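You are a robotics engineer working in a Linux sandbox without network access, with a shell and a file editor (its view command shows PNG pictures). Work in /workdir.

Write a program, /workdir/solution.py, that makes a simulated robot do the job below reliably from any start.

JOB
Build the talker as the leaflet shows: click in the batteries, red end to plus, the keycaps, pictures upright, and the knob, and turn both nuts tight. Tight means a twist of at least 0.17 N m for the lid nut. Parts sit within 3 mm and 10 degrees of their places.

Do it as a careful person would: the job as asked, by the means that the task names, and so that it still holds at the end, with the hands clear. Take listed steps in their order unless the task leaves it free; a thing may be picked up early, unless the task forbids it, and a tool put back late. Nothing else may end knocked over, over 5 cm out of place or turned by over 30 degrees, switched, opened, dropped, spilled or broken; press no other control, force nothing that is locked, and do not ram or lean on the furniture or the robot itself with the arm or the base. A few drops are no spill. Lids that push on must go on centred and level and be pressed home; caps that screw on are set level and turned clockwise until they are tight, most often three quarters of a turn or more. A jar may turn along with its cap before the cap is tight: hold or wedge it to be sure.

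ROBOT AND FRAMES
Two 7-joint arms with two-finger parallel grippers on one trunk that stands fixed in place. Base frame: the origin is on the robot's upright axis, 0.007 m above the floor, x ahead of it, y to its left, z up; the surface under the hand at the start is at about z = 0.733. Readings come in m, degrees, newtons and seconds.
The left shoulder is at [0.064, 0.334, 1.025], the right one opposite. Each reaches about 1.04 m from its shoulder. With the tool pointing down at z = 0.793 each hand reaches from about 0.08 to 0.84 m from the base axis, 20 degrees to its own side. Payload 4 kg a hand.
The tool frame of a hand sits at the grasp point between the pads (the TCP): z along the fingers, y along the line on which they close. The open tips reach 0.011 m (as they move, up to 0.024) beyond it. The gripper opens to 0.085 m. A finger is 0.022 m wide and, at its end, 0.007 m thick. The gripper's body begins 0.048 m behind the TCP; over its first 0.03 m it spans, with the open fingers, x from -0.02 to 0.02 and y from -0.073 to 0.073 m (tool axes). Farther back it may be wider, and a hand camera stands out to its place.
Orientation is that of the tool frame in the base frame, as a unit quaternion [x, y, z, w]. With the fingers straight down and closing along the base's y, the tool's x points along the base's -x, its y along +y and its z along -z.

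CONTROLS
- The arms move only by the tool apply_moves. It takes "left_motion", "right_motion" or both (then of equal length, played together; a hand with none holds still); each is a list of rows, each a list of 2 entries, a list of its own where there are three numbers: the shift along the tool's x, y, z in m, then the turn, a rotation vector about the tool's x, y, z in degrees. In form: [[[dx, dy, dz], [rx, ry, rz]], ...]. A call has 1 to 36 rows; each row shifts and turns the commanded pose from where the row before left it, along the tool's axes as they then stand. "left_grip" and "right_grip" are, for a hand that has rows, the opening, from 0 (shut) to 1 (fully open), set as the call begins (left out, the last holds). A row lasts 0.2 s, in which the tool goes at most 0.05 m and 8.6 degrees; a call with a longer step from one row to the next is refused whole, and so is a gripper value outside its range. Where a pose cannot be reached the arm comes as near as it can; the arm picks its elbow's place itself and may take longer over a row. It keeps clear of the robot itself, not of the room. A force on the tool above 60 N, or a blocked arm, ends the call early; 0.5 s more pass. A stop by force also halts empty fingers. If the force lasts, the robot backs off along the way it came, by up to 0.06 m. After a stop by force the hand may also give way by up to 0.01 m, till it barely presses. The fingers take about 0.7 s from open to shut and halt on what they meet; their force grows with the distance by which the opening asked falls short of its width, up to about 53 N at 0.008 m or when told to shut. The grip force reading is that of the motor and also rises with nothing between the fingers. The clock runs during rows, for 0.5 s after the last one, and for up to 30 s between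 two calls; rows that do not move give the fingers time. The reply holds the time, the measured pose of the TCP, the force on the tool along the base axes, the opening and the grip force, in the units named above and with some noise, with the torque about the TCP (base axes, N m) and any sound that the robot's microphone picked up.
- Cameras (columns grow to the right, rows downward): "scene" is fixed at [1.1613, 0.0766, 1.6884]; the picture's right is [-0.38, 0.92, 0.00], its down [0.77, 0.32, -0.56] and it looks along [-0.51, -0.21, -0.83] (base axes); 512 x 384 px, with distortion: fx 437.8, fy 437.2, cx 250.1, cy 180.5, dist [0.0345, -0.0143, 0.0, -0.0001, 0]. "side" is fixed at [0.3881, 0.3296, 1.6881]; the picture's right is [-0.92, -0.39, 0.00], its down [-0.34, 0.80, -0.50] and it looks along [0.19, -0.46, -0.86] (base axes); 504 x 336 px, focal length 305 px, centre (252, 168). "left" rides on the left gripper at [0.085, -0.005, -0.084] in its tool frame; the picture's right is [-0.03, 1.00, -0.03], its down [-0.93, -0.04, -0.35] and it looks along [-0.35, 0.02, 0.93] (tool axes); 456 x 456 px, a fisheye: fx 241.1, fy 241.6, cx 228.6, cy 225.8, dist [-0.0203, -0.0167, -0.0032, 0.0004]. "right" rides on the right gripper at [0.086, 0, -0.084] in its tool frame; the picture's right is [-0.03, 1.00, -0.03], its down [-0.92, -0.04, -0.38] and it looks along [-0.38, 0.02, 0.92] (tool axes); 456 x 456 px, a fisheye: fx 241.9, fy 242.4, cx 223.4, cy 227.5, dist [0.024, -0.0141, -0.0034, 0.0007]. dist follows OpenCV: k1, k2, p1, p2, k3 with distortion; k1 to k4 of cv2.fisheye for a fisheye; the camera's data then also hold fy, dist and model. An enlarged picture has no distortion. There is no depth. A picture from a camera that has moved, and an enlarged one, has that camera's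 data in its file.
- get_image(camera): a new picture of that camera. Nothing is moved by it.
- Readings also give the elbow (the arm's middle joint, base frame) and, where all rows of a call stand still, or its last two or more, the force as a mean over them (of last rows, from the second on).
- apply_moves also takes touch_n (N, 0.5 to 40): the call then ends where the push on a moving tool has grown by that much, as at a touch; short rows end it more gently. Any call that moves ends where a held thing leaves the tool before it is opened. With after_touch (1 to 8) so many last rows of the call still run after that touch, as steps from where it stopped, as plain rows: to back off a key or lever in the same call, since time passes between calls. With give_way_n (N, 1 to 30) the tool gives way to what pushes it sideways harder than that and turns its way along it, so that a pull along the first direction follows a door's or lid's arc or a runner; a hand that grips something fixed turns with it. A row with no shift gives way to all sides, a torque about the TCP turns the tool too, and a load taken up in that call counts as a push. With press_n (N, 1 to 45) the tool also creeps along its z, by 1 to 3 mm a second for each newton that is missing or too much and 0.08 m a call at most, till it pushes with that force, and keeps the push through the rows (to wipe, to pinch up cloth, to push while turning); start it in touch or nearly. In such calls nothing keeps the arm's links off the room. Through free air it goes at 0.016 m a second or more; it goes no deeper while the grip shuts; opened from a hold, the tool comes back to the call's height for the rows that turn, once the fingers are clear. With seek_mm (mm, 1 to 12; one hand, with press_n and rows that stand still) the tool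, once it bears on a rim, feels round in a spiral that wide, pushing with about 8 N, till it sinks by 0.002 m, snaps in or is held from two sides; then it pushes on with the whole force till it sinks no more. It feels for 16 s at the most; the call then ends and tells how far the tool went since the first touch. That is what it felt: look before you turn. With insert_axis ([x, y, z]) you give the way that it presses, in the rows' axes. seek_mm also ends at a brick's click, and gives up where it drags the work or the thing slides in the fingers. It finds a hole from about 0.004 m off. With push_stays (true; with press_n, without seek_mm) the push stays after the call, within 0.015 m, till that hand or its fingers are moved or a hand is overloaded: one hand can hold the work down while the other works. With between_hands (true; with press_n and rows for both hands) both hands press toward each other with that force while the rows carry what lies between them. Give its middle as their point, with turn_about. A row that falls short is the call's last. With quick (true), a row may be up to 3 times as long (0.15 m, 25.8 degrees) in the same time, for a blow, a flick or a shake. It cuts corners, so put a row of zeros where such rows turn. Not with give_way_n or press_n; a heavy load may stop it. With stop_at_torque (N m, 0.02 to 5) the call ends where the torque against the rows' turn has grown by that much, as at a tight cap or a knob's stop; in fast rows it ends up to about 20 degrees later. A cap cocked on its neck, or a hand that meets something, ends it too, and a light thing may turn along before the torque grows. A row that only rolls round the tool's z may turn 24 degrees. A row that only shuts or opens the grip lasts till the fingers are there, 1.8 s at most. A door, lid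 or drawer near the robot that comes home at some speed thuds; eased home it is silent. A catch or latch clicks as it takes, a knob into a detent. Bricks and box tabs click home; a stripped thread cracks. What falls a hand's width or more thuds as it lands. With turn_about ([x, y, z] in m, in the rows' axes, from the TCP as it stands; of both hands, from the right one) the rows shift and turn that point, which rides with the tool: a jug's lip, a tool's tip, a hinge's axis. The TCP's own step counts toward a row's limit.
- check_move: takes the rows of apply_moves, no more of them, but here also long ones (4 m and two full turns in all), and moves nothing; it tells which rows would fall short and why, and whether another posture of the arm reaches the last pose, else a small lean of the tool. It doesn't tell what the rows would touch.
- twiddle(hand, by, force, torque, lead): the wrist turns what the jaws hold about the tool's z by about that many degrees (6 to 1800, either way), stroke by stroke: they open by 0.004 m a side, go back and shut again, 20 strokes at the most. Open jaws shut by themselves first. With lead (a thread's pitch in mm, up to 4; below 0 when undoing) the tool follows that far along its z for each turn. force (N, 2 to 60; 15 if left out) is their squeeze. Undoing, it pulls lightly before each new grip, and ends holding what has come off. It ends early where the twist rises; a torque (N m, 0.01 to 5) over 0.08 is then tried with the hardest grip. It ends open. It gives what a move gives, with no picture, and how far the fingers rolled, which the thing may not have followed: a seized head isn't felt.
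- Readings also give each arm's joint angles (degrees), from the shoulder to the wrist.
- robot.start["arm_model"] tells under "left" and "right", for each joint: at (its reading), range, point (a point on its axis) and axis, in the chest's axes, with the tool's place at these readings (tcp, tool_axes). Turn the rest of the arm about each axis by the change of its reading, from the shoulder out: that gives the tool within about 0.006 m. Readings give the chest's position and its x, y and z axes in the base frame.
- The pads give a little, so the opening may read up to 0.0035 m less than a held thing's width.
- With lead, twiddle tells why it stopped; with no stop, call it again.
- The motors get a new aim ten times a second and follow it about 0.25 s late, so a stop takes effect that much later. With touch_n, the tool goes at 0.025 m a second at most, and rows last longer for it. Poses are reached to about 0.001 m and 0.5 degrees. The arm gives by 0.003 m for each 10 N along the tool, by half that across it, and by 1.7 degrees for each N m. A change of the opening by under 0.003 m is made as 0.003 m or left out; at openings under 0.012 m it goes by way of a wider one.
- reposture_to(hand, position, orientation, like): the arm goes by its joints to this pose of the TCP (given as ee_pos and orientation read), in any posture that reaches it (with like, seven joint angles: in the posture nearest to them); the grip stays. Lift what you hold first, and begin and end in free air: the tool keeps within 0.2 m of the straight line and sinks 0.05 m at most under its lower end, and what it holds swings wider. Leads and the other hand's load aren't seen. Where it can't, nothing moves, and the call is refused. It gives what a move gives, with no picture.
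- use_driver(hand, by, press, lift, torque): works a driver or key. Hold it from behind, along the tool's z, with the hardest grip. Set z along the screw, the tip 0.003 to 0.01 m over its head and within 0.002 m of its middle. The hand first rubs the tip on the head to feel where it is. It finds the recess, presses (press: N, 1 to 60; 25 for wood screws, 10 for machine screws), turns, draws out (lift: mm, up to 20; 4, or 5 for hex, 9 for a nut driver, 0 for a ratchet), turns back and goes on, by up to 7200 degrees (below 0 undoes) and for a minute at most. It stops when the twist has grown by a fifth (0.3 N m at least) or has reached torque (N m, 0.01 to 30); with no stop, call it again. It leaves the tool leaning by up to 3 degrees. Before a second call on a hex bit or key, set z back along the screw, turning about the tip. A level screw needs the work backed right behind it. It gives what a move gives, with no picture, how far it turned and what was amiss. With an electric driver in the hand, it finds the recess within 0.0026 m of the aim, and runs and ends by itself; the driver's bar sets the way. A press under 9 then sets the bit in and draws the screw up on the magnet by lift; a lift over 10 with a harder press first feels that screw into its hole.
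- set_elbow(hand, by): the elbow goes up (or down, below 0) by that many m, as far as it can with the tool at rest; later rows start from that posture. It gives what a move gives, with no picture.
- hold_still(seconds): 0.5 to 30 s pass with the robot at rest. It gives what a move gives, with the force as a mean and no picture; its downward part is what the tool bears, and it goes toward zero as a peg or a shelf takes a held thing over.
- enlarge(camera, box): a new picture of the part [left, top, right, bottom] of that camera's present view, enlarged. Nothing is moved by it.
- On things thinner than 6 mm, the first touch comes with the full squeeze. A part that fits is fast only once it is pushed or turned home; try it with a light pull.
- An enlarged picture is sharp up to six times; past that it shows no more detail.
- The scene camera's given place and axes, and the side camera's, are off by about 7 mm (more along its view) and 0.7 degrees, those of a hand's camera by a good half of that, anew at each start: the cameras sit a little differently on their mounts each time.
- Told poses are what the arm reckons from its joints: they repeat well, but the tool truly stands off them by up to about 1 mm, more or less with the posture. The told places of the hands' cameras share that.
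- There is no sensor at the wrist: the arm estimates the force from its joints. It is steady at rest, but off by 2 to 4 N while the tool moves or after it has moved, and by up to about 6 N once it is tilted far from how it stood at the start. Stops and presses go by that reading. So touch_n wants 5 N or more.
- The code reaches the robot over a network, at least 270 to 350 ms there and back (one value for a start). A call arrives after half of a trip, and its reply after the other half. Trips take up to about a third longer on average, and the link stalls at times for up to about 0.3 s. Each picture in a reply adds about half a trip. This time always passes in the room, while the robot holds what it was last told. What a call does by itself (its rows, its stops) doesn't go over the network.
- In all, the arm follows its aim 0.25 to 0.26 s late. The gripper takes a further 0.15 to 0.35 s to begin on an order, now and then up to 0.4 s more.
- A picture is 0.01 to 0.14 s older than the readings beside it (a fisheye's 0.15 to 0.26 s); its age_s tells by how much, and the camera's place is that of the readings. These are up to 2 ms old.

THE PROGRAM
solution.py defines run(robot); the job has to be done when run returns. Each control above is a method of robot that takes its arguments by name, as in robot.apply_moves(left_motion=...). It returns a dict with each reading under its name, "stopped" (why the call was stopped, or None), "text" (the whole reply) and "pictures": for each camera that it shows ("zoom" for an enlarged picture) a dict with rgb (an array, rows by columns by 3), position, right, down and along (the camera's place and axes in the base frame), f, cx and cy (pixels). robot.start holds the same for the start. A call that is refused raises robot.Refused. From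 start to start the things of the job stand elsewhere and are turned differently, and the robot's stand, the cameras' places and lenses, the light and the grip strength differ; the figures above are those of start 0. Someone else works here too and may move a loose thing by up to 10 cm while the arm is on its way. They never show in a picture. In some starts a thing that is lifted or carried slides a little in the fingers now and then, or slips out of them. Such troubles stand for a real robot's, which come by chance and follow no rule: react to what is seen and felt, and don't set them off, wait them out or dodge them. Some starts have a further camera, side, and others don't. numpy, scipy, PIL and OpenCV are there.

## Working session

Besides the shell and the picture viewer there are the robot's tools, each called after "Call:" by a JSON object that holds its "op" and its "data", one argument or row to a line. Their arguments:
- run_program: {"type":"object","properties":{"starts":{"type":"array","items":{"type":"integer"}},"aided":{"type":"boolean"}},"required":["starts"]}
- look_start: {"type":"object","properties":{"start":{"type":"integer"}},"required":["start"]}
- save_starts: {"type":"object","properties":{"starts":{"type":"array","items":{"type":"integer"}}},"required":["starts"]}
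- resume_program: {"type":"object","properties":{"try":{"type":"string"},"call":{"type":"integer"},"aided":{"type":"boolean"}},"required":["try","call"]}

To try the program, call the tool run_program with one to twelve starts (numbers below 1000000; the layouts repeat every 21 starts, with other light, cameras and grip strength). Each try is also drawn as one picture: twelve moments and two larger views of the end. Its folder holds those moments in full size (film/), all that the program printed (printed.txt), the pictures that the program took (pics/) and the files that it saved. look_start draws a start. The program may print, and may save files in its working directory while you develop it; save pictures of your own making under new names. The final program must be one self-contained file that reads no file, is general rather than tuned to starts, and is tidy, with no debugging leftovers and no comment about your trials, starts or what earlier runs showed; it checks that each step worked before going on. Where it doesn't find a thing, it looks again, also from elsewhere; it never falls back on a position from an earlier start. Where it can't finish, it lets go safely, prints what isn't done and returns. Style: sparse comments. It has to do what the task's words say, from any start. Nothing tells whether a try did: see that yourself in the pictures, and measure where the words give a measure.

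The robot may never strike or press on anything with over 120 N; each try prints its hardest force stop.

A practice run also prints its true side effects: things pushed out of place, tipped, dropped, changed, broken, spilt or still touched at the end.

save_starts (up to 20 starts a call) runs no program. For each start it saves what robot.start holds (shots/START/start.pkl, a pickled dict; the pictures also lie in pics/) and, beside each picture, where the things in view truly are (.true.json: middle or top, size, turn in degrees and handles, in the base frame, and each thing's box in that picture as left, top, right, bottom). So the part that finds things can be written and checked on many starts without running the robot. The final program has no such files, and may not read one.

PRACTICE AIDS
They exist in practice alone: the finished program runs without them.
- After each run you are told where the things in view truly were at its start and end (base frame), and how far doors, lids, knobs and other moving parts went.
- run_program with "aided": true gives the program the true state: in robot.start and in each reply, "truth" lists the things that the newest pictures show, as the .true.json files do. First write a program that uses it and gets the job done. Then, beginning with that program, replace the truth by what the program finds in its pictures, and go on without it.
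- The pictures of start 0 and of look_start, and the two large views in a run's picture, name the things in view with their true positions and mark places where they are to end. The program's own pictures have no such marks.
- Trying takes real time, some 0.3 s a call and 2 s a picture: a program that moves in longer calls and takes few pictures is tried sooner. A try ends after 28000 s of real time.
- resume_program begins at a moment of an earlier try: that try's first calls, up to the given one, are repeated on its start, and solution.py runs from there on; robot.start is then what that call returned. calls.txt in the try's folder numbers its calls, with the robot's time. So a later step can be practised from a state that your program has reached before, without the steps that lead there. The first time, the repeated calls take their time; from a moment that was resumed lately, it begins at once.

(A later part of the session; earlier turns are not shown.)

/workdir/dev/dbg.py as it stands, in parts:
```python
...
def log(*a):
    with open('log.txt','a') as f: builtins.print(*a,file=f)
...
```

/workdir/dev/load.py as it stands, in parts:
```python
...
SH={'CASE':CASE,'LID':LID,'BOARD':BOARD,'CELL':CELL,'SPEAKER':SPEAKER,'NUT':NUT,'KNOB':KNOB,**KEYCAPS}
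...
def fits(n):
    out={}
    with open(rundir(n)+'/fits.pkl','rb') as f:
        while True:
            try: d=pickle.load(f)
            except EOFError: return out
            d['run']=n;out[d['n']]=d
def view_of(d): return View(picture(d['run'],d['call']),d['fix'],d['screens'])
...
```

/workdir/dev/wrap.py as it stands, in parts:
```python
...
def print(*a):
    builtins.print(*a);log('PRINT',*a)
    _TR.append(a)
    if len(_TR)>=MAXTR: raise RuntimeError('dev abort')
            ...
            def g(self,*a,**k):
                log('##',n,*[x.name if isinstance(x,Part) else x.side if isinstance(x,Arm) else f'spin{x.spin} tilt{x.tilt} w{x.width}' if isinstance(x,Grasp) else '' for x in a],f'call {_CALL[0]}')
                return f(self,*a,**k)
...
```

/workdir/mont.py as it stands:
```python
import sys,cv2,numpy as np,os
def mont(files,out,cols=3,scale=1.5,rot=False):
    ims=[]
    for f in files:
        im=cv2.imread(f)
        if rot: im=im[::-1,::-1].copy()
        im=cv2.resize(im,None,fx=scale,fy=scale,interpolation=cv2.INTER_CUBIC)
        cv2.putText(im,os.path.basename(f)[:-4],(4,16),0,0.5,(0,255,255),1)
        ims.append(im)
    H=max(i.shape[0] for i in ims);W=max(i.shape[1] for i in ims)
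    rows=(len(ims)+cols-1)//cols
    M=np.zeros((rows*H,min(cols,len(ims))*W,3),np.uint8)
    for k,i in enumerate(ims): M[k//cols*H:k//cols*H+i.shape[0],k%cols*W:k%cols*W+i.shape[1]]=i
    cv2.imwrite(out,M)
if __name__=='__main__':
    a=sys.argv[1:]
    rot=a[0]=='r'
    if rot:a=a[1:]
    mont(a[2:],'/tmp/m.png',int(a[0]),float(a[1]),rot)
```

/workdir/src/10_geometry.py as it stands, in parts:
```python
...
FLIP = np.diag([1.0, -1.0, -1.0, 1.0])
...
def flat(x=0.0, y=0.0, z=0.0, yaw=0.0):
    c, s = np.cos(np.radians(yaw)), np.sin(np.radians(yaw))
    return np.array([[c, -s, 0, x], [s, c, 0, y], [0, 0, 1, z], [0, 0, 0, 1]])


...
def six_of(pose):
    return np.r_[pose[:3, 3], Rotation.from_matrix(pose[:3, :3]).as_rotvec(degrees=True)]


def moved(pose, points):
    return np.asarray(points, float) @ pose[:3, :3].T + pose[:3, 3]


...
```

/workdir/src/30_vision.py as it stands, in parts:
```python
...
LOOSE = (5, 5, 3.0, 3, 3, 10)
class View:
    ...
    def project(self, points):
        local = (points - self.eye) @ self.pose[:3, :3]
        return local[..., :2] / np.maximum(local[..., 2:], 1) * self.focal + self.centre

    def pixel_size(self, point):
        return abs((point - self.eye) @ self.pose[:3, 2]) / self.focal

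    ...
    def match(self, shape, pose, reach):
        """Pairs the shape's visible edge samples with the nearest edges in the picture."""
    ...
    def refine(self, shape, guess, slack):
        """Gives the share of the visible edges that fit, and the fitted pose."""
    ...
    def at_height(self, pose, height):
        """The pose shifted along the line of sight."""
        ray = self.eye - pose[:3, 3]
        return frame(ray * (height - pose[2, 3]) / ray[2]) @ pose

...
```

```bash
cd /workdir; cat > dev/lg.sh <<'EOF'
#!/bin/bash
sed -e 's/ j3,7 [-0-9. ]*/ /' -e 's/apply \([rl]\) /\1 /' -e 's/motion=//' -e 's/insert_axis=[^]]*]//' -e 's/ ([0-9]*)//' -e 's/ M \[[^]]*\]//' -e 's/\([0-9]\.[0-9]\)[0-9] /\1 /g' -e 's/\([0-9]\.[0-9]\)[0-9]\]/\1]/g' -e 's/ yaw / y/' -e 's/ tilt / t/' -e 's/,//g' -e 's/  */ /g' /workdir/runs/$1_*/log.txt
EOF
dev/lg.sh 026 | grep -v hunt | cut -c1-150 | sed -n '/advance battery/,/advance drink/p'
```

```text
#### advance battery call 53
## shift battery call 53
## take right battery spin270 tilt0 w49.7 call 53
54 148.9 l 11 [339.3 270.2 960.0 y-0.1 t0.1] F [-1.1 -0.5 -0.6] w 0.0 42.8 
55 153.4 r 18 grip=0.726 [473.5 -589.3 800.1 y-121.1 t0.2] F [-0.2 0.8 -2.3] w 61.5 0.0 
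 fit9 CELL q=0.8 [471.6 -593.1 740.2 y-31.3 t0.0] d [ 0.5 -4.1 0.4 -0. -0. -0.1]
57 156.7 r touch_n=8 2 [471.6 -593.2 755.2 y-121.0 t0.2] F [-1.1 0.4 -2.1] w 61.5 0.0 
58 158.8 r 1 grip=0.0 [471.5 -593.1 755.3 y-121.0 t0.2] F [-1.1 0.1 -1.9] w 50.1 52.2 
59 159.8 r 1 [471.6 -592.9 775.4 y-121.0 t0.2] F [-1.2 0.5 -2.7] w 50.1 52.3 
## set_down right spin270 tilt0 w49.7 call 59
60 164.7 r 19 [580.4 -379.7 781.2 y12.4 t0.0] F [0.3 -0.7 -2.1] w 50.1 51.6 
 fit10 CELL q=0.8 [580.3 -379.7 765.7 y101.5 t0.9] d [-0.2 0.0 0.0 0. -0.7 -0.6 ]
62 167.2 r touch_n=8 2 [580.6 -379.6 755.5 y12.9 t0.1] F [-0.9 0.1 -1.0] w 50.1 51.8 
63 168.7 r 1 grip=0.731 [580.2 -379.8 754.6 y12.9 t0.1] F [-1.1 0.1 -0.8] w 62.4 0.0 
64 169.9 r 2 [580.9 -380.5 800.1 y12.9 t0.1] F [0.0 0.4 -1.4] w 62.4 0.1 
#### advance battery call 64
## take right battery spin180 tilt0 w14.1 call 64
65 173.6 r 14 grip=0.307 [579.3 -380.5 804.6 y-77.5 t0.4] F [-0.8 0.5 -1.8] w 26.4 0.0 
 fit11 CELL q=0.9 [579.8 -379.8 740.5 y102.6 t0.0] d [ 0.2 0.0 0.7 0. -0. 0.2]
67 176.8 r touch_n=8 2 [580.1 -379.7 759.8 y-77.5 t0.1] F [-0.9 -0.8 -1.5] w 26.4 0.0 
68 178.7 r 1 grip=0.0 [579.8 -379.7 759.3 y-77.5 t0.1] F [-0.9 -0.6 -1.2] w 13.5 52.8 
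69 179.7 r 1 [579.4 -379.8 779.8 y-77.5 t0.1] F [-0.7 -0.7 -1.7] w 13.5 53.1 
## seat right spin180 tilt0 w14.1 call 69
70 181.7 r 21 [627.8 -337.6 785.8 y-37.8 t0.3] F [0.3 -0.3 -1.7] w 0.0 42.3 {'stopped': 'stopped in row 6 (right hand): the held thing left the tool; 
PRINT Trying again: the right hand did not arrive: stopped in row 6 (right hand): the held thing left the tool; the commanded pose is now the measured
## clear_hands call 70
71 182.7 r 1 grip=0.0 [627.8 -337.5 785.7 y-37.8 t0.3] F [0.1 -0.5 -1.4] w 0.0 42.5 
72 184.5 r 1 grip=0.059 [627.8 -337.6 785.7 y-37.8 t0.3] F [0.2 -0.6 -1.3] w 6.0 0.1 
73 185.7 r 2 [627.6 -338.1 831.4 y-37.8 t0.2] F [-0.2 -0.2 -1.8] w 6.0 0.0 
## survey call 73
74 189.4 r 14 grip=0.0 [509.6 -299.4 1169.6 y0.2 t21.9] F [-1.9 -0.1 -1.7] w 0.0 42.8 
scan 3
88 198.8 r 10 [340.2 -269.7 959.9 y0.0 t0.2] F [-0.5 -0.5 -1.6] w 0.0 42.1 
89 202.1 l 12 grip=0.0 [509.6 209.0 1171.1 y-0.2 t22.0] F [-0.4 -0.2 0.4] w 0.0 42.6 
scan 4
#### advance battery call 102
## take right battery spin180 tilt0 w14.1 call 102
103 215.8 l 11 [339.1 269.8 960.2 y-0.1 t0.2] F [0.0 -0.3 -0.7] w 0.0 42.2 
104 219.2 r 13 grip=0.307 [609.9 -351.1 804.9 y-43.7 t0.1] F [-1.2 -0.2 -1.7] w 26.1 0.1 
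 fit12 CELL q=0.9 [609.9 -351.0 740.9 y135.8 t0.0] d [-0.2 -0.2 1.1 -0. -0. -0.3]
106 222.5 r touch_n=8 2 [609.6 -350.7 759.8 y-44.3 t0.3] F [-0.7 0.0 -1.0] w 26.1 0.0 
107 224.1 r 1 grip=0.0 [609.9 -350.4 760.4 y-44.2 t0.1] F [-1.4 0.1 -0.2] w 13.5 52.8 
108 225.2 r 1 [610.5 -350.2 781.1 y-44.2 t0.1] F [-1.3 -0.2 -1.4] w 13.5 52.4 
## seat right spin180 tilt0 w14.1 call 108
109 229.5 r 17 [738.2 -187.0 806.2 y72.5 t0.1] F [-0.3 -0.3 -1.1] w 13.5 52.7 
 fit13 CELL q=0.9 [738.0 -186.9 785.7 y-107.1 t0.7] d [ 0.5 -0.6 0.1 0.0 -0.9 0.4 ]
 fit14 CASE q=0.8 [676.4 -195.1 734.1 y-107.6 t0.0] d [ 0.1 1.4 1.4 -0. 0. -0.0]
112 232.4 r 4 [739.8 -187.1 784.7 y72.0 t0.1] F [-0.9 -0.5 -1.6] w 13.5 52.9 
113 234.2 r touch_n=8 1 [740.3 -188.1 775.0 y72.0 t0.1] F [-2.8 0.6 -2.4] w 13.5 53.3 {'stopped': "stopped in row 1 (right hand): the force on the too
114 236.1 r press_n=42 6 [740.3 -187.5 770.4 y72.0 t0.2] F [-20.5 -5.0 37.6] w 13.5 52.3 {'heard': 'snap'} 
115 238.7 r 1 grip=0.218 [740.3 -187.9 770.4 y72.0 t0.1] F [-1.3 -0.2 -0.7] w 18.3 0.1 
116 240.0 r 2 [740.4 -187.6 785.6 y72.0 t0.1] F [-2.1 0.6 -2.3] w 18.3 0.2 
117 241.2 r 2 [740.0 -188.3 815.9 y72.0 t0.2] F [-0.9 -0.6 -0.8] w 18.3 0.1 
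## inspect right battery call 117
118 243.2 r 1 grip=1.0 [739.8 -188.6 815.3 y72.0 t0.1] F [-0.7 -0.6 -0.7] w 84.9 0.1 
 fit15 CASE q=0.7 [676.6 -195.4 734.2 y-107.7 t0.0] d [ 0.1 0.2 1.5 -0. 0. -0.0]
 fit16 CELL q=0.7 [740.4 -186.9 751.6 y-107.7 t0.0] d [-0.8 0.2 -0. -0. 0. 0.0]
#### advance battery call 120
## take right battery spin0 tilt0 w14.1 call 120
121 250.4 r 21 grip=0.307 [438.1 -449.7 805.4 y-71.7 t0.1] F [-1.2 -0.4 -0.8] w 26.1 0.0 
 fit17 CELL q=0.9 [439.3 -450.1 740.0 y-72.4 t0.0] d [-0.1 0.6 0.2 0. 0. -0.4]
123 253.7 r touch_n=8 2 [439.1 -449.8 760.1 y-72.7 t0.1] F [-0.4 0.2 -0.8] w 26.1 0.1 
124 255.4 r 1 grip=0.0 [439.1 -449.8 760.1 y-72.7 t0.1] F [-0.5 0.3 -0.7] w 14.1 53.1 
125 256.5 r 1 [438.5 -449.9 780.3 y-72.7 t0.1] F [-0.3 -0.2 -0.7] w 14.1 52.6 
## seat right spin0 tilt0 w14.1 call 125
126 260.2 r 14 [723.2 -240.5 805.1 y-107.8 t0.1] F [-0.7 -0.9 -0.2] w 14.1 52.5 
 fit18 CELL q=0.6 [722.4 -241.4 785.7 y-107.3 t0.0] d [ 0.6 -0.5 0.9 0.0 0.1 0.1]
 fit19 other q=0.8 [676.2 -195.1 733.6 y-107.7 t0.0] d [-0.1 -0.3 0.9 -0. 0. -0.0]
129 263.3 r 4 [722.9 -239.6 782.4 y-107.8 t0.1] F [-0.5 -0.9 -0.8] w 14.1 52.6 
130 265.0 r touch_n=8 1 [723.1 -240.0 775.5 y-108.3 t0.1] F [-1.6 -0.2 -1.4] w 14.1 53.0 {'stopped': "stopped in row 1 (right hand): the force on the 
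131 267.0 r press_n=42 6 [723.4 -240.0 770.1 y-108.3 t0.3] F [-21.0 -2.9 37.6] w 14.1 52.6 {'heard': 'snap'} 
132 269.6 r 1 grip=0.225 [723.3 -240.1 770.1 y-108.3 t0.3] F [-1.5 0.4 -1.0] w 19.2 0.1 
133 270.8 r 2 [723.4 -239.7 786.5 y-108.3 t0.4] F [-0.5 -0.2 -1.8] w 19.2 0.1 
134 272.1 r 2 [723.8 -240.1 816.2 y-108.3 t0.3] F [-1.3 -0.1 -1.9] w 19.2 0.1 
## inspect right battery call 134
135 274.2 r 1 grip=1.0 [723.5 -240.2 815.4 y-108.3 t0.2] F [-1.3 0.0 -1.9] w 85.2 0.0 
 fit20 other q=0.8 [676.3 -194.8 733.8 y-107.7 t0.0] d [-0.3 0. 1.1 -0. 0. -0.0]
 fit21 CELL q=0.7 [722.7 -240.6 751.3 y-107.7 t0.0] d [ 0.2 0.1 0. -0. -0. 0.0]
#### advance speaker call 137
## take right speaker spin30 tilt22 w38 call 137
138 279.9 r 17 grip=0.588 [815.6 -252.9 813.4 y6.6 t21.9] F [0.1 -0.9 -2.6] w 50.4 0.1 
 fit22 SPEAKER q=0.9 [820.3 -253.0 732.8 y-21.3 t0.0] d [ 1.0 -0.4 0.1 0. 0. 2.1]
140 283.3 r touch_n=8 2 [815.6 -253.7 767.2 y6.5 t21.9] F [-1.2 0.3 -0.6] w 50.4 0.1 
141 285.5 r 1 grip=0.0 [815.8 -253.8 768.2 y6.5 t21.9] F [-1.2 0.4 -0.4] w 37.5 51.9 
142 286.6 r 1 [815.8 -253.5 788.2 y6.5 t21.9] F [-1.0 0.0 -1.2] w 37.5 52.0 
## seat right spin150 tilt22 w38 call 142
143 289.1 r 8 [752.0 -140.3 806.1 y42.2 t22.2] F [-1.0 -0.8 -2.2] w 37.5 52.6 
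 fit23 SPEAKER q=0.9 [755.9 -136.4 771.4 y12.2 t0.5] d [0.6 0.4 0.7 0.3 0.0 0. ]
 fit24 other q=0.9 [676.6 -194.8 733.9 y-107.7 t0.0] d [-0.0 0.2 1.2 -0. 0. 0. ]
146 292.2 r 4 [751.4 -141.7 783.0 y42.2 t22.2] F [-1.4 0.1 -1.5] w 37.5 52.0 
147 293.5 r touch_n=8 1 [752.4 -141.2 774.5 y42.2 t22.2] F [-2.8 -0.7 2.5] w 37.5 52.6 
148 295.2 r 1 grip=0.5 [752.3 -141.2 774.3 y42.1 t22.2] F [-1.1 -0.2 -1.8] w 42.9 0.1 
149 296.4 r 2 [751.8 -141.2 816.7 y42.1 t22.2] F [-0.3 -0.4 -1.3] w 42.9 0.1 
## inspect right speaker call 149
150 298.3 r 1 grip=1.0 [751.6 -141.3 816.2 y42.2 t22.2] F [-0.4 -0.7 -1.2] w 85.2 0.1 
 fit25 other q=0.8 [676.8 -195.1 733.7 y-107.7 t0.0] d [ 0.1 0.3 1.0 -0. 0. 0.0]
 fit26 SPEAKER q=0.9 [756.2 -137.4 739.6 y-112.2 t0.0] d [-0.2 0.0 -0. -0. 0. -4.4]
#### advance board call 152
## take right board spin180 tilt15 w15.6 call 152
153 303.9 r 16 grip=0.325 [804.9 -544.1 806.2 y-15.9 t14.9] F [-1.9 0.5 -1.7] w 27.9 0.1 
 fit27 BOARD q=0.9 [801.1 -569.0 733.7 y164.0 t0.0] d [ 0.0 0.6 1. -0. -0. -0.0]
155 307.1 r touch_n=8 2 [804.1 -544.3 761.8 y-15.9 t14.8] F [-0.5 -0.6 -1.6] w 27.9 0.1 
156 308.6 r 1 grip=0.0 [804.2 -544.2 762.2 y-15.9 t14.9] F [-0.3 -0.7 -1.4] w 15.9 52.7 
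157 309.8 r 1 [803.9 -544.2 781.1 y-15.9 t14.8] F [-2.1 -0.3 -1.3] w 15.9 52.4 
## seat right spin180 tilt15 w15.6 call 157
158 314.4 r 18 [623.1 -182.1 807.6 y72.3 t15.2] F [-1.4 0.1 -1.4] w 15.9 52.6 
 fit28 BOARD q=0.8 [648.1 -185.2 778.0 y-107.5 t0.1] d [-0.5 0.1 -0.0 0.1 -0.1 0.0]
 fit29 other q=0.8 [676.5 -195.0 732.9 y-107.7 t0.0] d [ 0.0 -0.3 0.2 -0. -0. -0.0]
161 317.5 r 4 [622.7 -183.1 783.7 y72.3 t15.2] F [-0.6 0.6 -1.0] w 15.9 52.6 
162 318.8 r touch_n=8 1 [623.5 -182.6 774.6 y72.3 t15.2] F [-1.1 1.0 2.7] w 15.9 52.6 
163 320.7 r 1 grip=0.246 [623.5 -182.8 774.6 y72.3 t15.2] F [-1.0 -0.7 -1.1] w 20.7 0.0 
164 321.9 r 2 [623.5 -182.4 818.2 y72.3 t15.2] F [-1.9 -0.5 -1.1] w 20.7 0.1 
## inspect right board call 164
165 324.0 r 1 grip=1.0 [623.2 -182.7 817.7 y72.3 t15.2] F [-2.0 -0.5 -1.2] w 85.2 0.0 
 fit30 other q=0.7 [676.3 -195.3 733.4 y-107.6 t0.0] d [ 0.3 -0.0 0.7 -0. -0. 0.0]
 fit31 BOARD q=0.9 [648.3 -186.3 745.4 y-107.5 t0.1] d [-0.0 0.5 0.3 0.1 0.0 0.1]
#### advance more keycap call 167
## take right more keycap spin0 tilt0 w36 call 167
168 328.9 r 12 grip=0.565 [522.9 -444.3 803.1 y27.1 t0.2] F [-0.8 -0.4 -1.3] w 48.3 0.0 
 fit32 more q=0.9 [524.1 -444.4 733.7 y26.9 t0.0] d [-0. -0.0 1. -0. 0. -0.1 ]
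170 332.1 r touch_n=8 2 [523.0 -444.5 758.5 y26.7 t0.2] F [-1.3 -0.8 -0.6] w 48.3 0.1 
171 334.2 r 1 grip=0.0 [523.0 -444.6 758.9 y26.7 t0.2] F [-1.5 -0.8 -0.6] w 36.0 52.4 
172 335.3 r 1 [522.9 -444.4 778.3 y26.7 t0.2] F [-0.4 0.0 -0.9] w 36.0 51.6 
## seat right spin0 tilt0 w36 call 172
173 340.0 r 19 [688.7 -142.7 814.7 y-107.2 t0.1] F [-0.6 0.6 -1.7] w 36.0 51.3 
 fit33 more q=0.8 [687.0 -146.3 787.5 y-106.6 t1.2] d [ 2.9 -0.2 -0.9 -0.9 -1.0 0.3]
 fit34 other q=0.9 [676.6 -194.7 733.9 y-107.7 t0.0] d [-0.6 0.0 1.2 -0. -0. -0.0]
176 343.1 r 4 [690.8 -138.5 794.1 y-108.0 t0.2] F [-0.3 0.8 1.8] w 36.0 51.1 
177 344.5 r touch_n=8 1 [690.2 -138.6 793.1 y-108.2 t0.2] F [-1.2 -0.1 -1.1] w 36.0 51.2 {'stopped': "stopped in row 1 (right hand): the force on the 
178 362.2 r press_n=10 seek_mm=3 6 [687.6 -139.4 788.4 y-108.1 t0.3] F [2.2 5.5 4.5] w 36.0 50.6 {'the right tool went since the first touch': [-0.003
179 363.4 r 2 [685.5 -145.0 807.5 y-108.0 t0.8] F [-0.1 -0.1 -1.3] w 36.0 51.0 
180 365.1 r 4 [688.6 -142.0 814.1 y-107.5 t0.2] F [-1.1 -0.7 -1.3] w 36.0 51.1 
 fit35 more q=0.8 [686.8 -145.3 786.6 y-106.8 t1.3] d [-0.2 -0.0 -0.2 0.1 -0.0 0.0]
 fit36 other q=0.8 [673.9 -195.0 733.5 y-107.4 t0.0] d [ 1.1 -2.4 0.8 0. -0.0 0.2]
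183 368.1 r 4 [687.5 -138.4 793.7 y-108.1 t0.2] F [-0.7 -1.6 0.2] w 36.0 51.1 
184 369.6 r touch_n=8 1 [687.8 -139.5 792.8 y-108.1 t0.2] F [-1.0 -0.8 -0.1] w 36.0 51.1 {'stopped': "stopped in row 1 (right hand): the force on the 
185 374.1 r press_n=10 seek_mm=3 6 [686.0 -139.4 787.3 y-108.3 t1.1] F [-0.9 -0.8 -0.7] w 36.0 50.6 {'stopped': 'stopped in row 6 (right hand): it san
186 376.1 r press_n=42 6 [687.0 -139.3 786.9 y-108.5 t1.0] F [-17.7 -6.2 41.0] w 36.0 51.2 
187 378.5 r 1 grip=0.482 [687.1 -139.6 787.0 y-108.8 t1.0] F [-1.1 -0.9 -1.1] w 40.8 0.0 
188 379.9 r 2 [686.4 -139.8 802.0 y-108.8 t1.0] F [-1.3 -1.0 -1.7] w 40.8 0.2 
189 381.1 r 2 [686.8 -138.8 831.9 y-108.8 t0.9] F [-1.8 -0.4 -2.2] w 40.8 0.0 
## inspect right more keycap call 189
190 383.0 r 1 grip=1.0 [686.9 -138.8 832.0 y-108.8 t1.0] F [-1.7 -0.4 -1.9] w 85.2 0.0 
 fit37 other q=0.8 [674.0 -194.3 733.5 y-107.5 t0.0] d [-0.6 -0.1 0.8 0. -0.0 -0.0]
 fit38 more q=0.9 [686.2 -141.1 757.5 y-108.6 t0.0] d [-0.3 0.2 0. -0. -0. -1.2]
#### advance drink keycap call 192
```

```bash
cd /workdir; dev/lg.sh 026 | grep -v hunt | cut -c1-140 | sed -n '/advance drink/,$p' | grep -v -E "grip=|^## |^scan"; grep -E "^(178|185) " runs/026*/log.txt | cut -c150-700
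```

```text
#### advance drink keycap call 192
 fit39 drink q=0.9 [600.1 -642.5 733.6 y-2.8 t0.0] d [-0.3 -0.5 0.9 0. 0. 0.0]
195 393.0 r touch_n=8 2 [599.6 -642.4 759.3 y-2.6 t0.1] F [-1.7 0.0 -0.2] w 48.3 0.1 
197 396.2 r 1 [600.1 -643.0 779.0 y-2.7 t0.3] F [-0.9 0.6 -1.9] w 36.0 52.6 
198 400.5 r 17 [670.3 -192.8 813.9 y-107.4 t0.1] F [-1.2 -0.3 -2.2] w 36.0 53.2 
 fit40 drink q=0.9 [669.8 -193.8 788.5 y-107.3 t0.3] d [ 0.8 -0.4 1.4 0.1 0. 0.2]
 fit41 other q=0.8 [673.9 -194.4 733.7 y-107.5 t0.0] d [ 0.0 -0.1 1.0 -0. -0. 0. ]
201 403.8 r 4 [670.6 -192.0 790.6 y-107.4 t0.1] F [-1.1 -0.6 -2.4] w 36.0 52.6 
202 405.3 r touch_n=8 1 [670.7 -192.5 784.4 y-107.4 t0.1] F [-1.2 -0.5 0.2] w 36.0 52.8 {'stopped': "stopped in row 1 (right hand): the forc
203 407.3 r press_n=42 6 [670.7 -192.1 783.1 y-107.4 t0.2] F [-17.5 -4.1 41.2] w 36.0 52.9 {'heard': 'snap'} 
205 410.9 r 2 [670.0 -192.3 798.7 y-107.4 t0.3] F [-0.5 1.0 -1.3] w 40.8 0.1 
206 412.2 r 2 [670.7 -191.5 828.1 y-107.5 t0.3] F [-0.3 -0.5 -1.7] w 40.8 0.1 
 fit42 other q=0.8 [673.9 -194.5 733.6 y-107.5 t0.0] d [ 0.1 0.1 0.9 0. 0. -0.0]
 fit43 drink q=0.9 [669.8 -193.1 757.6 y-107.4 t0.0] d [-0.0 0.0 0. 0. 0. -0.0]
#### advance eat keycap call 209
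 fit44 eat q=0.9 [621.0 122.8 733.7 y-138.3 t0.0] d [-1.0 1.2 1.0 0. -0. 0.2]
212 423.8 r touch_n=8 2 [620.1 121.5 760.3 y41.7 t7.9] F [-1.9 -0.7 -1.8] w 48.3 0.0 
214 427.2 r 1 [620.2 121.0 779.7 y41.7 t7.9] F [-0.2 -1.2 -1.2] w 36.0 52.7 
215 430.9 r 14 [652.4 -246.1 816.9 y72.4 t7.7] F [-0.3 -0.5 -0.8] w 36.0 52.6 
 fit45 eat q=0.9 [652.9 -242.3 788.7 y-107.8 t1.3] d [-2.1 -0.2 -0.7 -1.3 0.3 -0.2]
 fit46 other q=0.8 [673.8 -194.7 733.8 y-107.5 t0.0] d [ 0.2 -0.0 1.1 -0.0 0. 0.0]
218 434.0 r 4 [652.8 -248.8 794.7 y72.8 t7.7] F [-0.9 -0.4 -1.4] w 36.0 52.3 
219 435.4 r touch_n=8 1 [653.2 -247.7 792.5 y72.8 t7.7] F [-0.8 -0.3 -1.0] w 36.0 52.0 {'stopped': "stopped in row 1 (right hand): the force
220 453.0 r press_n=10 seek_mm=3 6 [649.7 -248.5 789.4 y73.4 t7.2] F [-6.8 -3.2 6.4] w 36.0 52.6 {'the right tool went since the first touch
221 454.2 r 2 [651.4 -245.7 809.2 y73.0 t7.3] F [-1.4 -0.3 -1.9] w 36.0 53.1 
222 455.9 r 4 [652.7 -246.5 816.1 y72.5 t8.1] F [-1.2 0.3 -2.0] w 36.0 52.6 
 fit47 eat q=0.8 [653.0 -243.1 787.7 y-108.0 t1.6] d [ 0.6 -0.0 -0.1 -0.3 -0.1 -0.2]
 fit48 other q=0.8 [670.3 -197.8 733.7 y-108.0 t0.0] d [ 4. -2.4 1.0 0. -0. -0.5]
225 459.1 r 4 [648.9 -250.9 794.5 y72.5 t8.0] F [0.0 0.1 -0.9] w 36.0 52.5 
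226 460.5 r touch_n=8 1 [649.5 -250.2 792.8 y72.5 t8.2] F [-0.2 -0.2 -1.1] w 36.0 53.1 {'stopped': "stopped in row 1 (right hand): the force
227 471.0 r press_n=10 seek_mm=3 6 [648.7 -242.2 789.0 y72.5 t8.2] F [-2.6 -2.9 6.5] w 36.0 52.9 {'the right tool went since the first touch
228 473.1 r press_n=42 6 [649.2 -242.5 787.7 y72.5 t8.6] F [-16.6 -6.4 42.5] w 36.0 53.1 {'heard': 'snap'} 
230 476.9 r 2 [647.5 -241.2 805.1 y72.2 t8.5] F [-1.3 -1.0 -1.2] w 40.8 0.0 
231 478.1 r 2 [649.8 -242.4 833.2 y73.1 t8.9] F [0.0 0.5 -0.6] w 40.8 0.1 
 fit49 other q=0.8 [672.0 -191.2 733.7 y-108.7 t0.0] d [-6.8 -0.4 1.0 0. -0.0 -0.7 ]
 fit50 eat q=0.9 [650.2 -240.5 757.7 y-107.1 t0.0] d [-0.1 -0.4 0. -0. -0. 1.5]
#### advance yes keycap call 234
 fit51 yes q=0.9 [567.4 -556.0 733.2 y134.1 t0.0] d [-0.4 -0.1 0.5 -0. 0. -0.4]
237 491.0 r touch_n=8 2 [568.1 -556.6 759.6 y-135.5 t0.2] F [0.0 0.0 -0.6] w 48.0 0.1 
239 494.1 r 1 [568.5 -555.4 780.0 y-135.4 t0.1] F [0.5 0.3 -2.1] w 36.0 52.8 
240 498.4 r 17 [638.4 -122.3 814.1 y-18.6 t0.1] F [-0.3 -0.3 -1.4] w 36.0 53.6 
 fit52 yes q=0.9 [638.4 -122.5 787.1 y-108.5 t0.2] d [-0.2 -0.8 0.4 0.2 0.0 0.4]
 fit53 other q=0.8 [672.0 -190.8 733.3 y-108.8 t0.0] d [-0.3 -0.1 0.6 -0. -0. -0.0]
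243 501.5 r 4 [638.1 -121.9 792.0 y-18.6 t0.1] F [0.1 0.3 -1.3] w 36.0 52.5 
244 503.0 r touch_n=8 1 [637.6 -122.3 785.7 y-18.6 t0.1] F [-0.3 0.8 -0.7] w 36.0 52.7 {'stopped': "stopped in row 1 (right hand): the force
245 505.1 r press_n=42 6 [638.7 -121.6 784.2 y-19.1 t0.1] F [-16.2 -5.4 41.3] w 36.0 52.3 {'heard': 'snap'} 
247 508.6 r 2 [638.2 -122.1 801.4 y-18.7 t0.1] F [0.2 0.5 -1.9] w 40.8 0.0 
248 509.8 r 2 [638.7 -122.3 829.2 y-19.3 t0.1] F [-0.8 -0.8 -1.4] w 40.8 0.0 
 fit54 other q=0.7 [672.1 -190.9 733.2 y-108.8 t0.0] d [ 0.0 0.1 0.5 -0. 0. -0.0]
 fit55 yes q=0.9 [638.3 -121.7 757.2 y-109.1 t0.0] d [-0.5 0.3 0. -0. -0. -0.4]
#### advance no keycap call 251
252 516.9 r 13 [338.9 -269.1 959.2 y-0.2 t0.3] F [-0.8 -0.3 -0.6] w 85.2 0.1 
 fit56 no q=1.0 [528.7 -73.0 731.6 y-60.1 t0.0] d [-0.7 0.1 -1.0 0. -0. -0.5 ]
255 524.4 l touch_n=8 2 [527.9 -73.8 760.2 y-60.4 t0.0] F [-0.9 -0.9 -1.5] w 48.0 0.1 
257 527.6 l 1 [527.5 -74.4 781.1 y-60.2 t0.1] F [-0.4 -0.1 -0.8] w 36.0 51.5 
258 529.6 l 6 [539.5 -100.6 784.9 y-78.8 t0.0] F [-0.8 -0.3 -0.2] w 36.0 51.3 
 fit57 no q=0.9 [538.4 -100.1 756.1 y-79.3 t0.2] d [-0.1 -2.0 -0.7 0.1 -0.2 -0.6]
260 531.9 l touch_n=8 2 [540.7 -100.8 761.2 y-78.3 t0.0] F [-0.9 0.1 -0.2] w 36.0 51.1 
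262 534.5 l 2 [540.2 -101.1 807.3 y-78.3 t0.1] F [-1.3 0.7 -0.4] w 48.0 0.0 
#### advance no keycap call 262
263 538.7 l 16 [340.4 270.0 959.5 y0.0 t0.2] F [-0.1 0.3 -0.3] w 48.0 0.0 
 fit58 no q=0.9 [540.1 -101.7 733.7 y-78.0 t0.0] d [ 1.7 -0.2 1.0 -0. 0. 0.7]
266 545.2 r touch_n=8 2 [539.4 -102.1 758.7 y11.7 t0.1] F [-1.0 -0.7 -1.6] w 48.3 0.1 
268 548.5 r 1 [539.6 -102.2 778.5 y11.7 t0.1] F [-1.6 -0.7 -2.1] w 36.0 52.2 
269 550.8 r 7 [621.2 -173.0 814.1 y-18.6 t0.0] F [-1.7 -0.2 0.1] w 36.0 51.6 
 fit59 no q=0.9 [621.8 -173.3 788.5 y-108.4 t0.0] d [ 0.3 0.1 0.8 0.0 -0.0 -0.0]
 fit60 other q=0.7 [672.3 -190.8 733.2 y-108.8 t0.0] d [-0.1 0.1 0.5 -0. -0. 0.0]
272 553.9 r 4 [620.1 -173.3 790.9 y-18.6 t0.1] F [0.4 -1.1 -0.1] w 36.0 51.7 
273 555.5 r touch_n=8 1 [619.9 -173.2 783.1 y-18.6 t0.0] F [-1.1 -1.1 -1.5] w 36.0 51.3 {'stopped': "stopped in row 1 (right hand): the forc
274 557.5 r press_n=42 6 [620.1 -173.0 783.0 y-18.6 t0.2] F [-18.1 -6.2 42.3] w 36.0 51.7 
276 561.0 r 2 [620.1 -173.0 800.8 y-18.7 t0.2] F [-2.0 -1.6 -1.8] w 40.8 0.1 
277 562.3 r 2 [620.2 -172.8 828.1 y-18.7 t0.2] F [-1.7 -1.1 -1.4] w 40.8 0.1 
 fit61 other q=0.7 [672.3 -190.8 733.7 y-108.8 t0.0] d [-0.0 -0. 1.0 -0. -0. -0.0]
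 fit62 no q=0.9 [620.7 -172.9 757.7 y-108.4 t0.0] d [-0.2 -0.1 0. -0. -0. 0.2]
#### advance help keycap call 280
281 569.1 r 12 [340.3 -270.6 959.4 y-0.2 t0.2] F [-0.2 0.5 -1.7] w 85.2 0.1 
 fit63 help q=1.0 [610.7 294.4 732.3 y81.7 t0.0] d [-1.1 1.1 -0.4 0. -0. -0.0]
284 575.9 l touch_n=8 2 [613.9 294.0 760.9 y-8.3 t14.8] F [-1.3 -0.9 -0.4] w 48.0 0.0 
286 578.6 l 1 [614.2 294.0 781.6 y-8.3 t14.8] F [-1.3 0.2 -0.4] w 36.0 52.6 
287 584.7 l 26 [600.3 -224.4 816.6 y161.4 t15.0] F [-0.6 -0.3 -1.1] w 36.0 52.6 
 fit64 help q=0.9 [604.2 -223.8 786.9 y-109.2 t0.1] d [-2.0 0.3 -0.8 -0.0 0.4 -0.5]
 fit65 other q=0.8 [675.2 -190.9 732.3 y-109.5 t0.0] d [-0.8 2.7 -0.4 -0. -0. -0.7]
290 587.8 l 4 [602.0 -224.0 795.1 y161.1 t15.0] F [-0.6 0.2 -0.4] w 36.0 52.9 
291 589.4 l touch_n=8 1 [602.3 -224.8 786.8 y161.1 t15.0] F [-0.5 -0.6 0.7] w 36.0 53.2 {'stopped': "stopped in row 1 (left hand): the force
292 591.5 l press_n=42 6 [602.6 -225.1 785.4 y161.4 t15.4] F [-12.0 10.3 36.0] w 36.0 52.9 {'heard': 'snap'} 
294 594.9 l 2 [601.5 -224.1 797.1 y161.4 t15.0] F [-0.8 -0.3 -0.7] w 40.8 0.1 
295 596.2 l 2 [602.9 -224.5 831.2 y161.4 t14.6] F [-1.1 -0.3 -0.5] w 40.8 0.0 
 fit66 other q=0.6 [674.8 -191.0 731.9 y-109.4 t0.0] d [ 0.2 -0.2 -0.8 0. 0. 0.1]
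 fit67 help q=1.0 [605.4 -224.3 755.9 y-109.4 t0.0] d [ 0.3 -0.1 -0. -0. -0. -0.2]
#### advance lid call 298
299 605.4 l 26 [342.2 271.2 961.4 y-0.1 t0.1] F [-1.2 0.1 -0.9] w 85.2 0.1 
 fit68 LID q=0.9 [756.3 45.7 733.0 y-112.6 t0.0] d [-0.2 2.0 0.3 0. 0. -0.0]
302 613.6 r touch_n=8 2 [780.0 28.5 788.0 y67.2 t29.2] F [-1.5 -1.5 0.3] w 26.4 0.0 
304 616.8 r 1 [781.6 27.3 810.1 y67.2 t29.2] F [-1.2 -2.3 -1.9] w 14.1 52.6 
305 620.1 r 11 [699.3 -206.8 847.0 y70.5 t29.0] F [-0.7 -1.6 -1.4] w 14.1 52.7 
 fit69 LID q=0.8 [675.0 -191.7 791.7 y-109.1 t0.2] d [ 0.6 0.8 0.8 -0.0 -0.0 0.1]
 fit70 other q=0.5 [671.5 -191.2 733.1 y-108.1 t0.0] d [ 1.2 -3.1 0.4 0. 0. 1.2]
308 623.3 r 4 [696.5 -206.1 824.6 y71.7 t29.0] F [-1.0 -1.0 -2.1] w 14.1 52.6 
309 625.2 r touch_n=8 1 [697.0 -206.1 801.9 y71.4 t29.0] F [-0.9 -1.9 3.9] w 14.1 52.4 
311 629.6 r 2 [695.8 -206.6 842.8 y71.6 t29.0] F [0.0 -1.4 -1.2] w 19.2 0.0 
 fit71 other q=0.3 [671.7 -191.0 733.7 y-108.3 t0.0] d [-0.2 0.1 1.0 -0. -0. -0.1]
PRINT Trying again: the case is not where it was expected
315 634.5 r 2 [695.9 -205.5 887.9 y71.6 t29.0] F [-1.3 -0.5 -0.4] w 85.2 0.0 
330 648.7 r 10 [339.9 -270.0 960.1 y0.1 t0.0] F [-1.5 0.3 -0.7] w 0.0 28.2 
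345 691.4 l 11 [341.5 270.6 961.1 y-0.2 t0.1] F [-0.6 0.2 -0.4] w 0.0 41.5 
360 704.5 r 11 [339.8 -269.9 960.4 y0.1 t0.3] F [0.0 -0.8 -0.2] w 0.0 29.1 
#### advance lid call 374
375 718.7 l 11 [341.1 270.4 959.9 y-0.1 t0.4] F [-0.9 0.2 -1.0] w 0.0 41.0 
 fit72 LID q=0.2 [669.5 -195.9 733.7 y-108.4 t0.0] d [0.9 0.6 1.0 0. 0. 0.6]
PRINT Trying again: the lid is not where it was expected
] M [0.05, -0.17, -0.05] w 36.0 50.6 j3,7 24.4 -113.3 0.398 -0.17 {'the right tool went since the first touch': [-0.0036, -0.0003, -0.0045]} 
-0.7] M [0.05, -0.08, -0.06] w 36.0 50.6 j3,7 24.7 -114.3 0.399 -0.168 {'stopped': 'stopped in row 6 (right hand): it sank and bears again, or is held from two sides; the commanded pose is now the measured one', 'the right tool went since the first touch': [-0.0018, 0.0, -0.0056], 'heard': 'snap', 'stopped in row 6 (right hand)': 'it sank and bears again, or is held from two sides; the commanded pose is now the measured one'} 
```

```bash
cd /workdir/runs/026_start0; python3 ../../mont.py 3 1.1 fit033* fit040* fit045* fit069* fit070* fit071*
```

```text
(no output)
```

View /tmp/m.png

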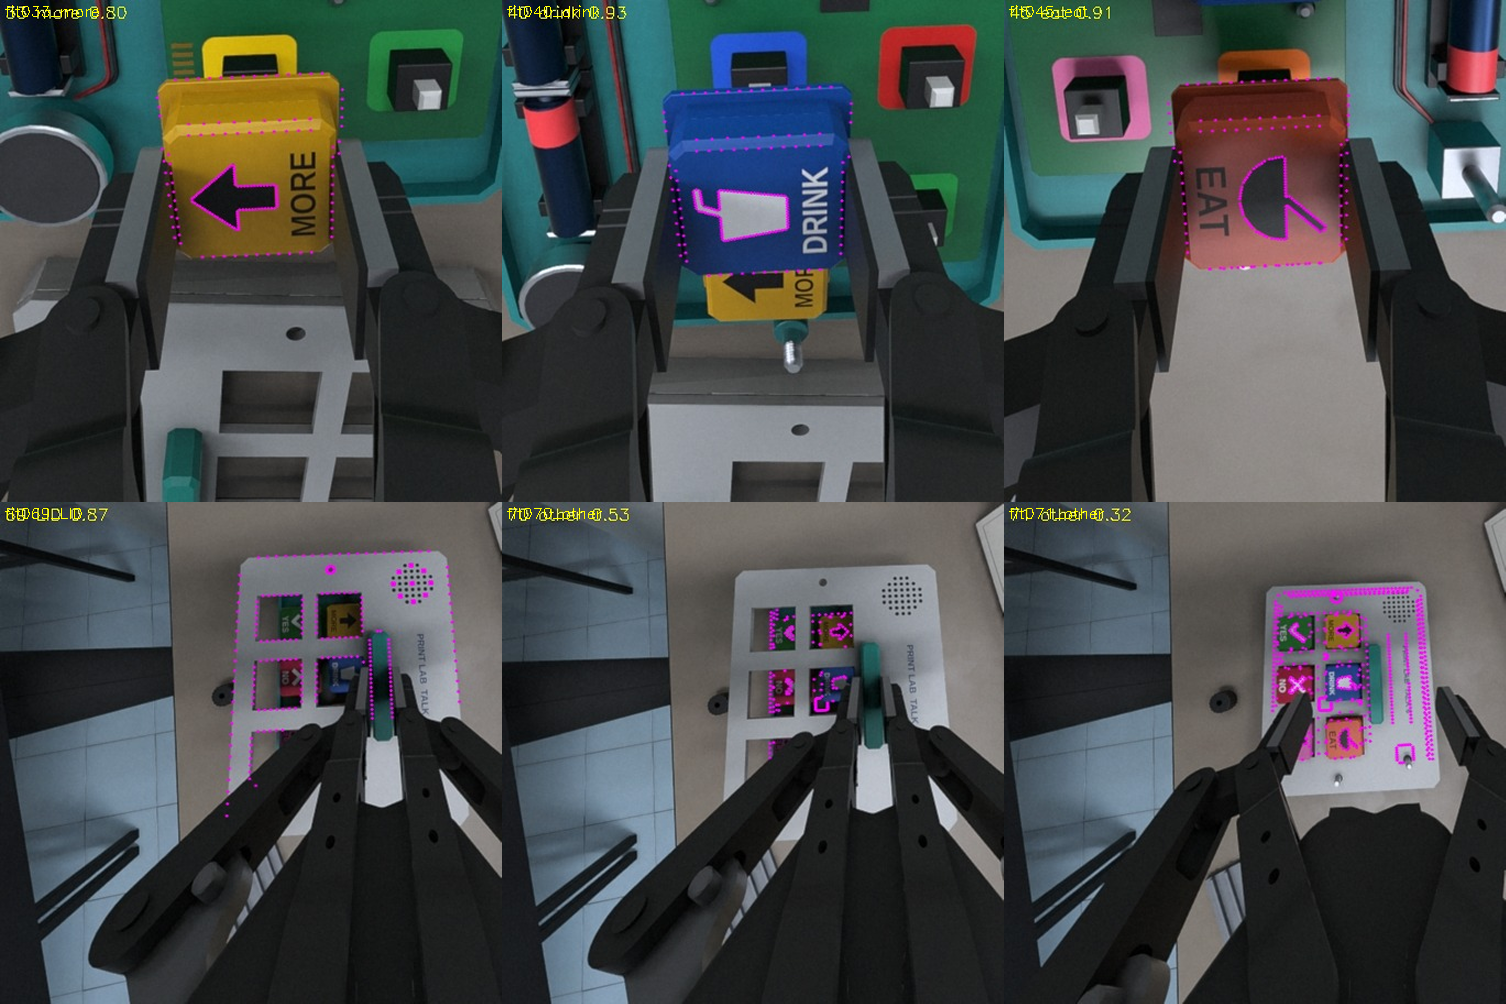

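```bash
cd /workdir/dev; cat > t8.py <<'EOF'
from load import *
import sys
F=fits(int(sys.argv[1]))
for n in map(int,sys.argv[2:]):
    d=F[n];v=view_of(d);sh=SH[d['shape']];g=d['guess'];hand=d['screens'][0][0]
    print(n,d['shape'],'px',v.pixel_size(g[:3,3]),'guess in hand',six_of(inv(hand@FLIP)@g))
    for dz in (2,0,-2,-4,-6,-8):
        p=v.at_height(d['T']@flat(z=sh.face),g[2,3]+sh.face+dz)@flat(z=-sh.face)
        q,T=v.refine(sh,p,LOOSE)
        e,t,a,vis=v.match(sh,T,2);r=((v.project(moved(T,e[:,:3]))-t)*a).sum(1)
        print('  ',dz,f'q {q:.2f} soft {np.exp(-(r/.7)**2).sum()/len(vis):.3f}',six_of(inv(g)@T))
EOF
python3 t8.py 26 33 35 40 45 47 52 57 59 64
```

```text
33 more px 0.25993386349090514 guess in hand [  1.03  -0.27 -26.2    0.25   0.06   0.24]
   2 q 0.81 soft 0.587 [ 3.58  0.06 -0.37 -0.37 -1.46  0.01]
   0 q 0.80 soft 0.629 [ 2.97 -0.21 -0.95 -1.02 -1.05  0.41]
   -2 q 0.95 soft 0.844 [ 0.43  0.22 -3.3  -0.5   0.57 -0.03]
   -4 q 0.95 soft 0.849 [ 0.41  0.22 -3.32 -0.5   0.58 -0.03]
   -6 q 0.92 soft 0.713 [-1.68  0.38 -5.2  -0.26  1.97 -0.18]
   -8 q 0.92 soft 0.700 [-1.63  0.19 -5.12 -0.88  1.95  0.29]
35 more px 0.254345942995184 guess in hand [  3.97  -0.46 -27.18  -0.74  -0.97   0.63]
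   2 q 0.82 soft 0.595 [ 0.25  0.05  0.19  0.3  -0.43 -0.04]
   0 q 0.84 soft 0.622 [-0.34 -0.03 -0.33  0.25 -0.03 -0.05]
   -2 q 0.95 soft 0.839 [-2.75  0.46 -2.48  0.72  1.48 -0.4 ]
   -4 q 0.94 soft 0.695 [-4.7   0.34 -4.09 -0.    2.89  0.15]
   -6 q 0.93 soft 0.706 [-4.74  0.36 -4.14  0.05  2.89  0.14]
   -8 q 0.93 soft 0.710 [-4.78  0.38 -4.19  0.13  2.88  0.11]
40 drink px 0.25850163946538723 guess in hand [  0.3    0.34 -26.8    0.23  -0.22  -0.13]
   2 q 0.93 soft 0.855 [ 0.82 -0.41  1.41  0.19  0.    0.21]
   0 q 0.93 soft 0.853 [ 0.81 -0.41  1.4   0.17  0.01  0.21]
   -2 q 0.93 soft 0.854 [ 0.8  -0.41  1.39  0.18  0.02  0.21]
   -4 q 0.94 soft 0.696 [-0.66 -0.66  0.25 -1.02  1.16  1.27]
   -6 q 0.51 soft 0.354 [-6.85 -0.17 -5.45  2.01  3.42 -1.05]
   -8 q 0.51 soft 0.417 [-8.57 -0.45 -7.    1.27  4.26 -0.61]
45 eat px 0.2612413270227539 guess in hand [ -2.08   0.34 -27.37  12.53   0.05 179.5 ]
   2 q 0.90 soft 0.624 [-2.22 -0.28 -0.64 -1.27  0.38 -0.23]
   0 q 0.90 soft 0.627 [-2.15 -0.39 -0.74 -1.65  0.35 -0.36]
   -2 q 0.93 soft 0.794 [-0.12  0.01 -3.06 -0.5  -1.5   0.13]
   -4 q 0.92 soft 0.792 [-0.13  0.01 -3.05 -0.5  -1.51  0.11]
   -6 q 0.92 soft 0.791 [-0.08  0.01 -3.11 -0.52 -1.55  0.13]
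   -8 q 0.92 soft 0.731 [ 0.71 -0.04 -3.91 -0.73 -2.39  0.1 ]
47 eat px 0.25726098044262125 guess in hand [ -0.08   0.63 -28.43  12.02  -1.98 179.21]
   2 q 0.89 soft 0.605 [ 0.5  -0.11 -0.03 -0.44 -0.05 -0.31]
   0 q 0.88 soft 0.600 [ 0.67 -0.06 -0.23 -0.31 -0.19 -0.24]
   -2 q 0.92 soft 0.797 [ 2.37  0.42 -2.18  0.98 -1.68  0.2 ]
   -4 q 0.91 soft 0.801 [ 2.44  0.41 -2.25  0.92 -1.77  0.21]
   -6 q 0.91 soft 0.736 [ 3.14  0.43 -2.94  0.86 -2.52  0.24]
   -8 q 0.78 soft 0.576 [ 4.83 -0.08 -4.82 -1.06 -4.04 -0.32]
52 yes px 0.25671171150807115 guess in hand [  0.92  -0.39 -27.4   -0.17   0.07 -90.37]
   2 q 0.93 soft 0.836 [-0.2  -0.84  0.44  0.25  0.01  0.46]
   0 q 0.93 soft 0.834 [-0.19 -0.85  0.44  0.25 -0.    0.47]
   -2 q 0.88 soft 0.739 [-0.3  -1.45  0.07 -0.43  0.28  0.26]
   -4 q 0.92 soft 0.688 [-0.53 -2.66 -0.81 -1.5   0.89 -0.32]
   -6 q 0.68 soft 0.441 [-0.27 -8.65 -6.54 -1.84 -0.96  0.93]
   -8 q 0.67 soft 0.439 [-0.31 -8.78 -6.69 -1.81 -0.76  1.03]
57 no px 0.26766157543030555 guess in hand [ -0.44   1.07 -28.    -0.06   0.1    0.15]
   2 q 0.92 soft 0.689 [ 1.97 -2.34  1.31 -1.03 -1.66  0.03]
   0 q 0.96 soft 0.914 [-0.17 -2.03 -0.77  0.17 -0.26 -0.65]
   -2 q 0.96 soft 0.913 [-0.18 -2.03 -0.78  0.16 -0.26 -0.65]
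   -4 q 0.96 soft 0.913 [-0.19 -2.03 -0.79  0.17 -0.25 -0.65]
   -6 q 0.96 soft 0.914 [-0.2  -2.03 -0.8   0.16 -0.25 -0.64]
   -8 q 0.70 soft 0.476 [-5.39 -3.02 -6.07 -2.71  1.46  0.22]
59 no px 0.2569207676707149 guess in hand [  0.6    0.26 -26.4    0.02   0.18 -89.78]
   2 q 0.95 soft 0.833 [ 0.39  0.14  0.84  0.07 -0.08 -0.04]
   0 q 0.95 soft 0.834 [ 0.39  0.12  0.83  0.07 -0.09 -0.03]
   -2 q 0.95 soft 0.835 [ 0.4   0.1   0.8   0.07 -0.11 -0.01]
   -4 q 0.95 soft 0.658 [ 0.71 -1.31 -0.44 -0.78 -1.14  0.41]
   -6 q 0.66 soft 0.387 [ 0.2  -7.46 -6.11 -3.32 -0.11 -0.11]
   -8 q 0.64 soft 0.384 [ 0.22 -7.52 -6.16 -3.36 -0.19 -0.14]
64 help px 0.261881836432265 guess in hand [  4.34   0.16 -28.64 -11.54 -11.78  89.47]
   2 q 0.83 soft 0.705 [-1.64 -4.56  2.25 -1.83  0.05 -0.71]
   0 q 0.90 soft 0.794 [-2.1   0.33 -0.9  -0.07  0.43 -0.58]
   -2 q 0.87 soft 0.788 [-2.07  0.71 -1.14  0.09  0.3  -0.51]
   -4 q 0.93 soft 0.700 [-2.29  2.75 -2.45  0.83  0.51 -0.55]
   -6 q 0.76 soft 0.514 [-2.72  8.65 -6.18  2.34  0.35 -0.41]
   -8 q 0.78 soft 0.538 [-2.57 10.95 -7.63  2.89  0.29 -0.6 ]
```

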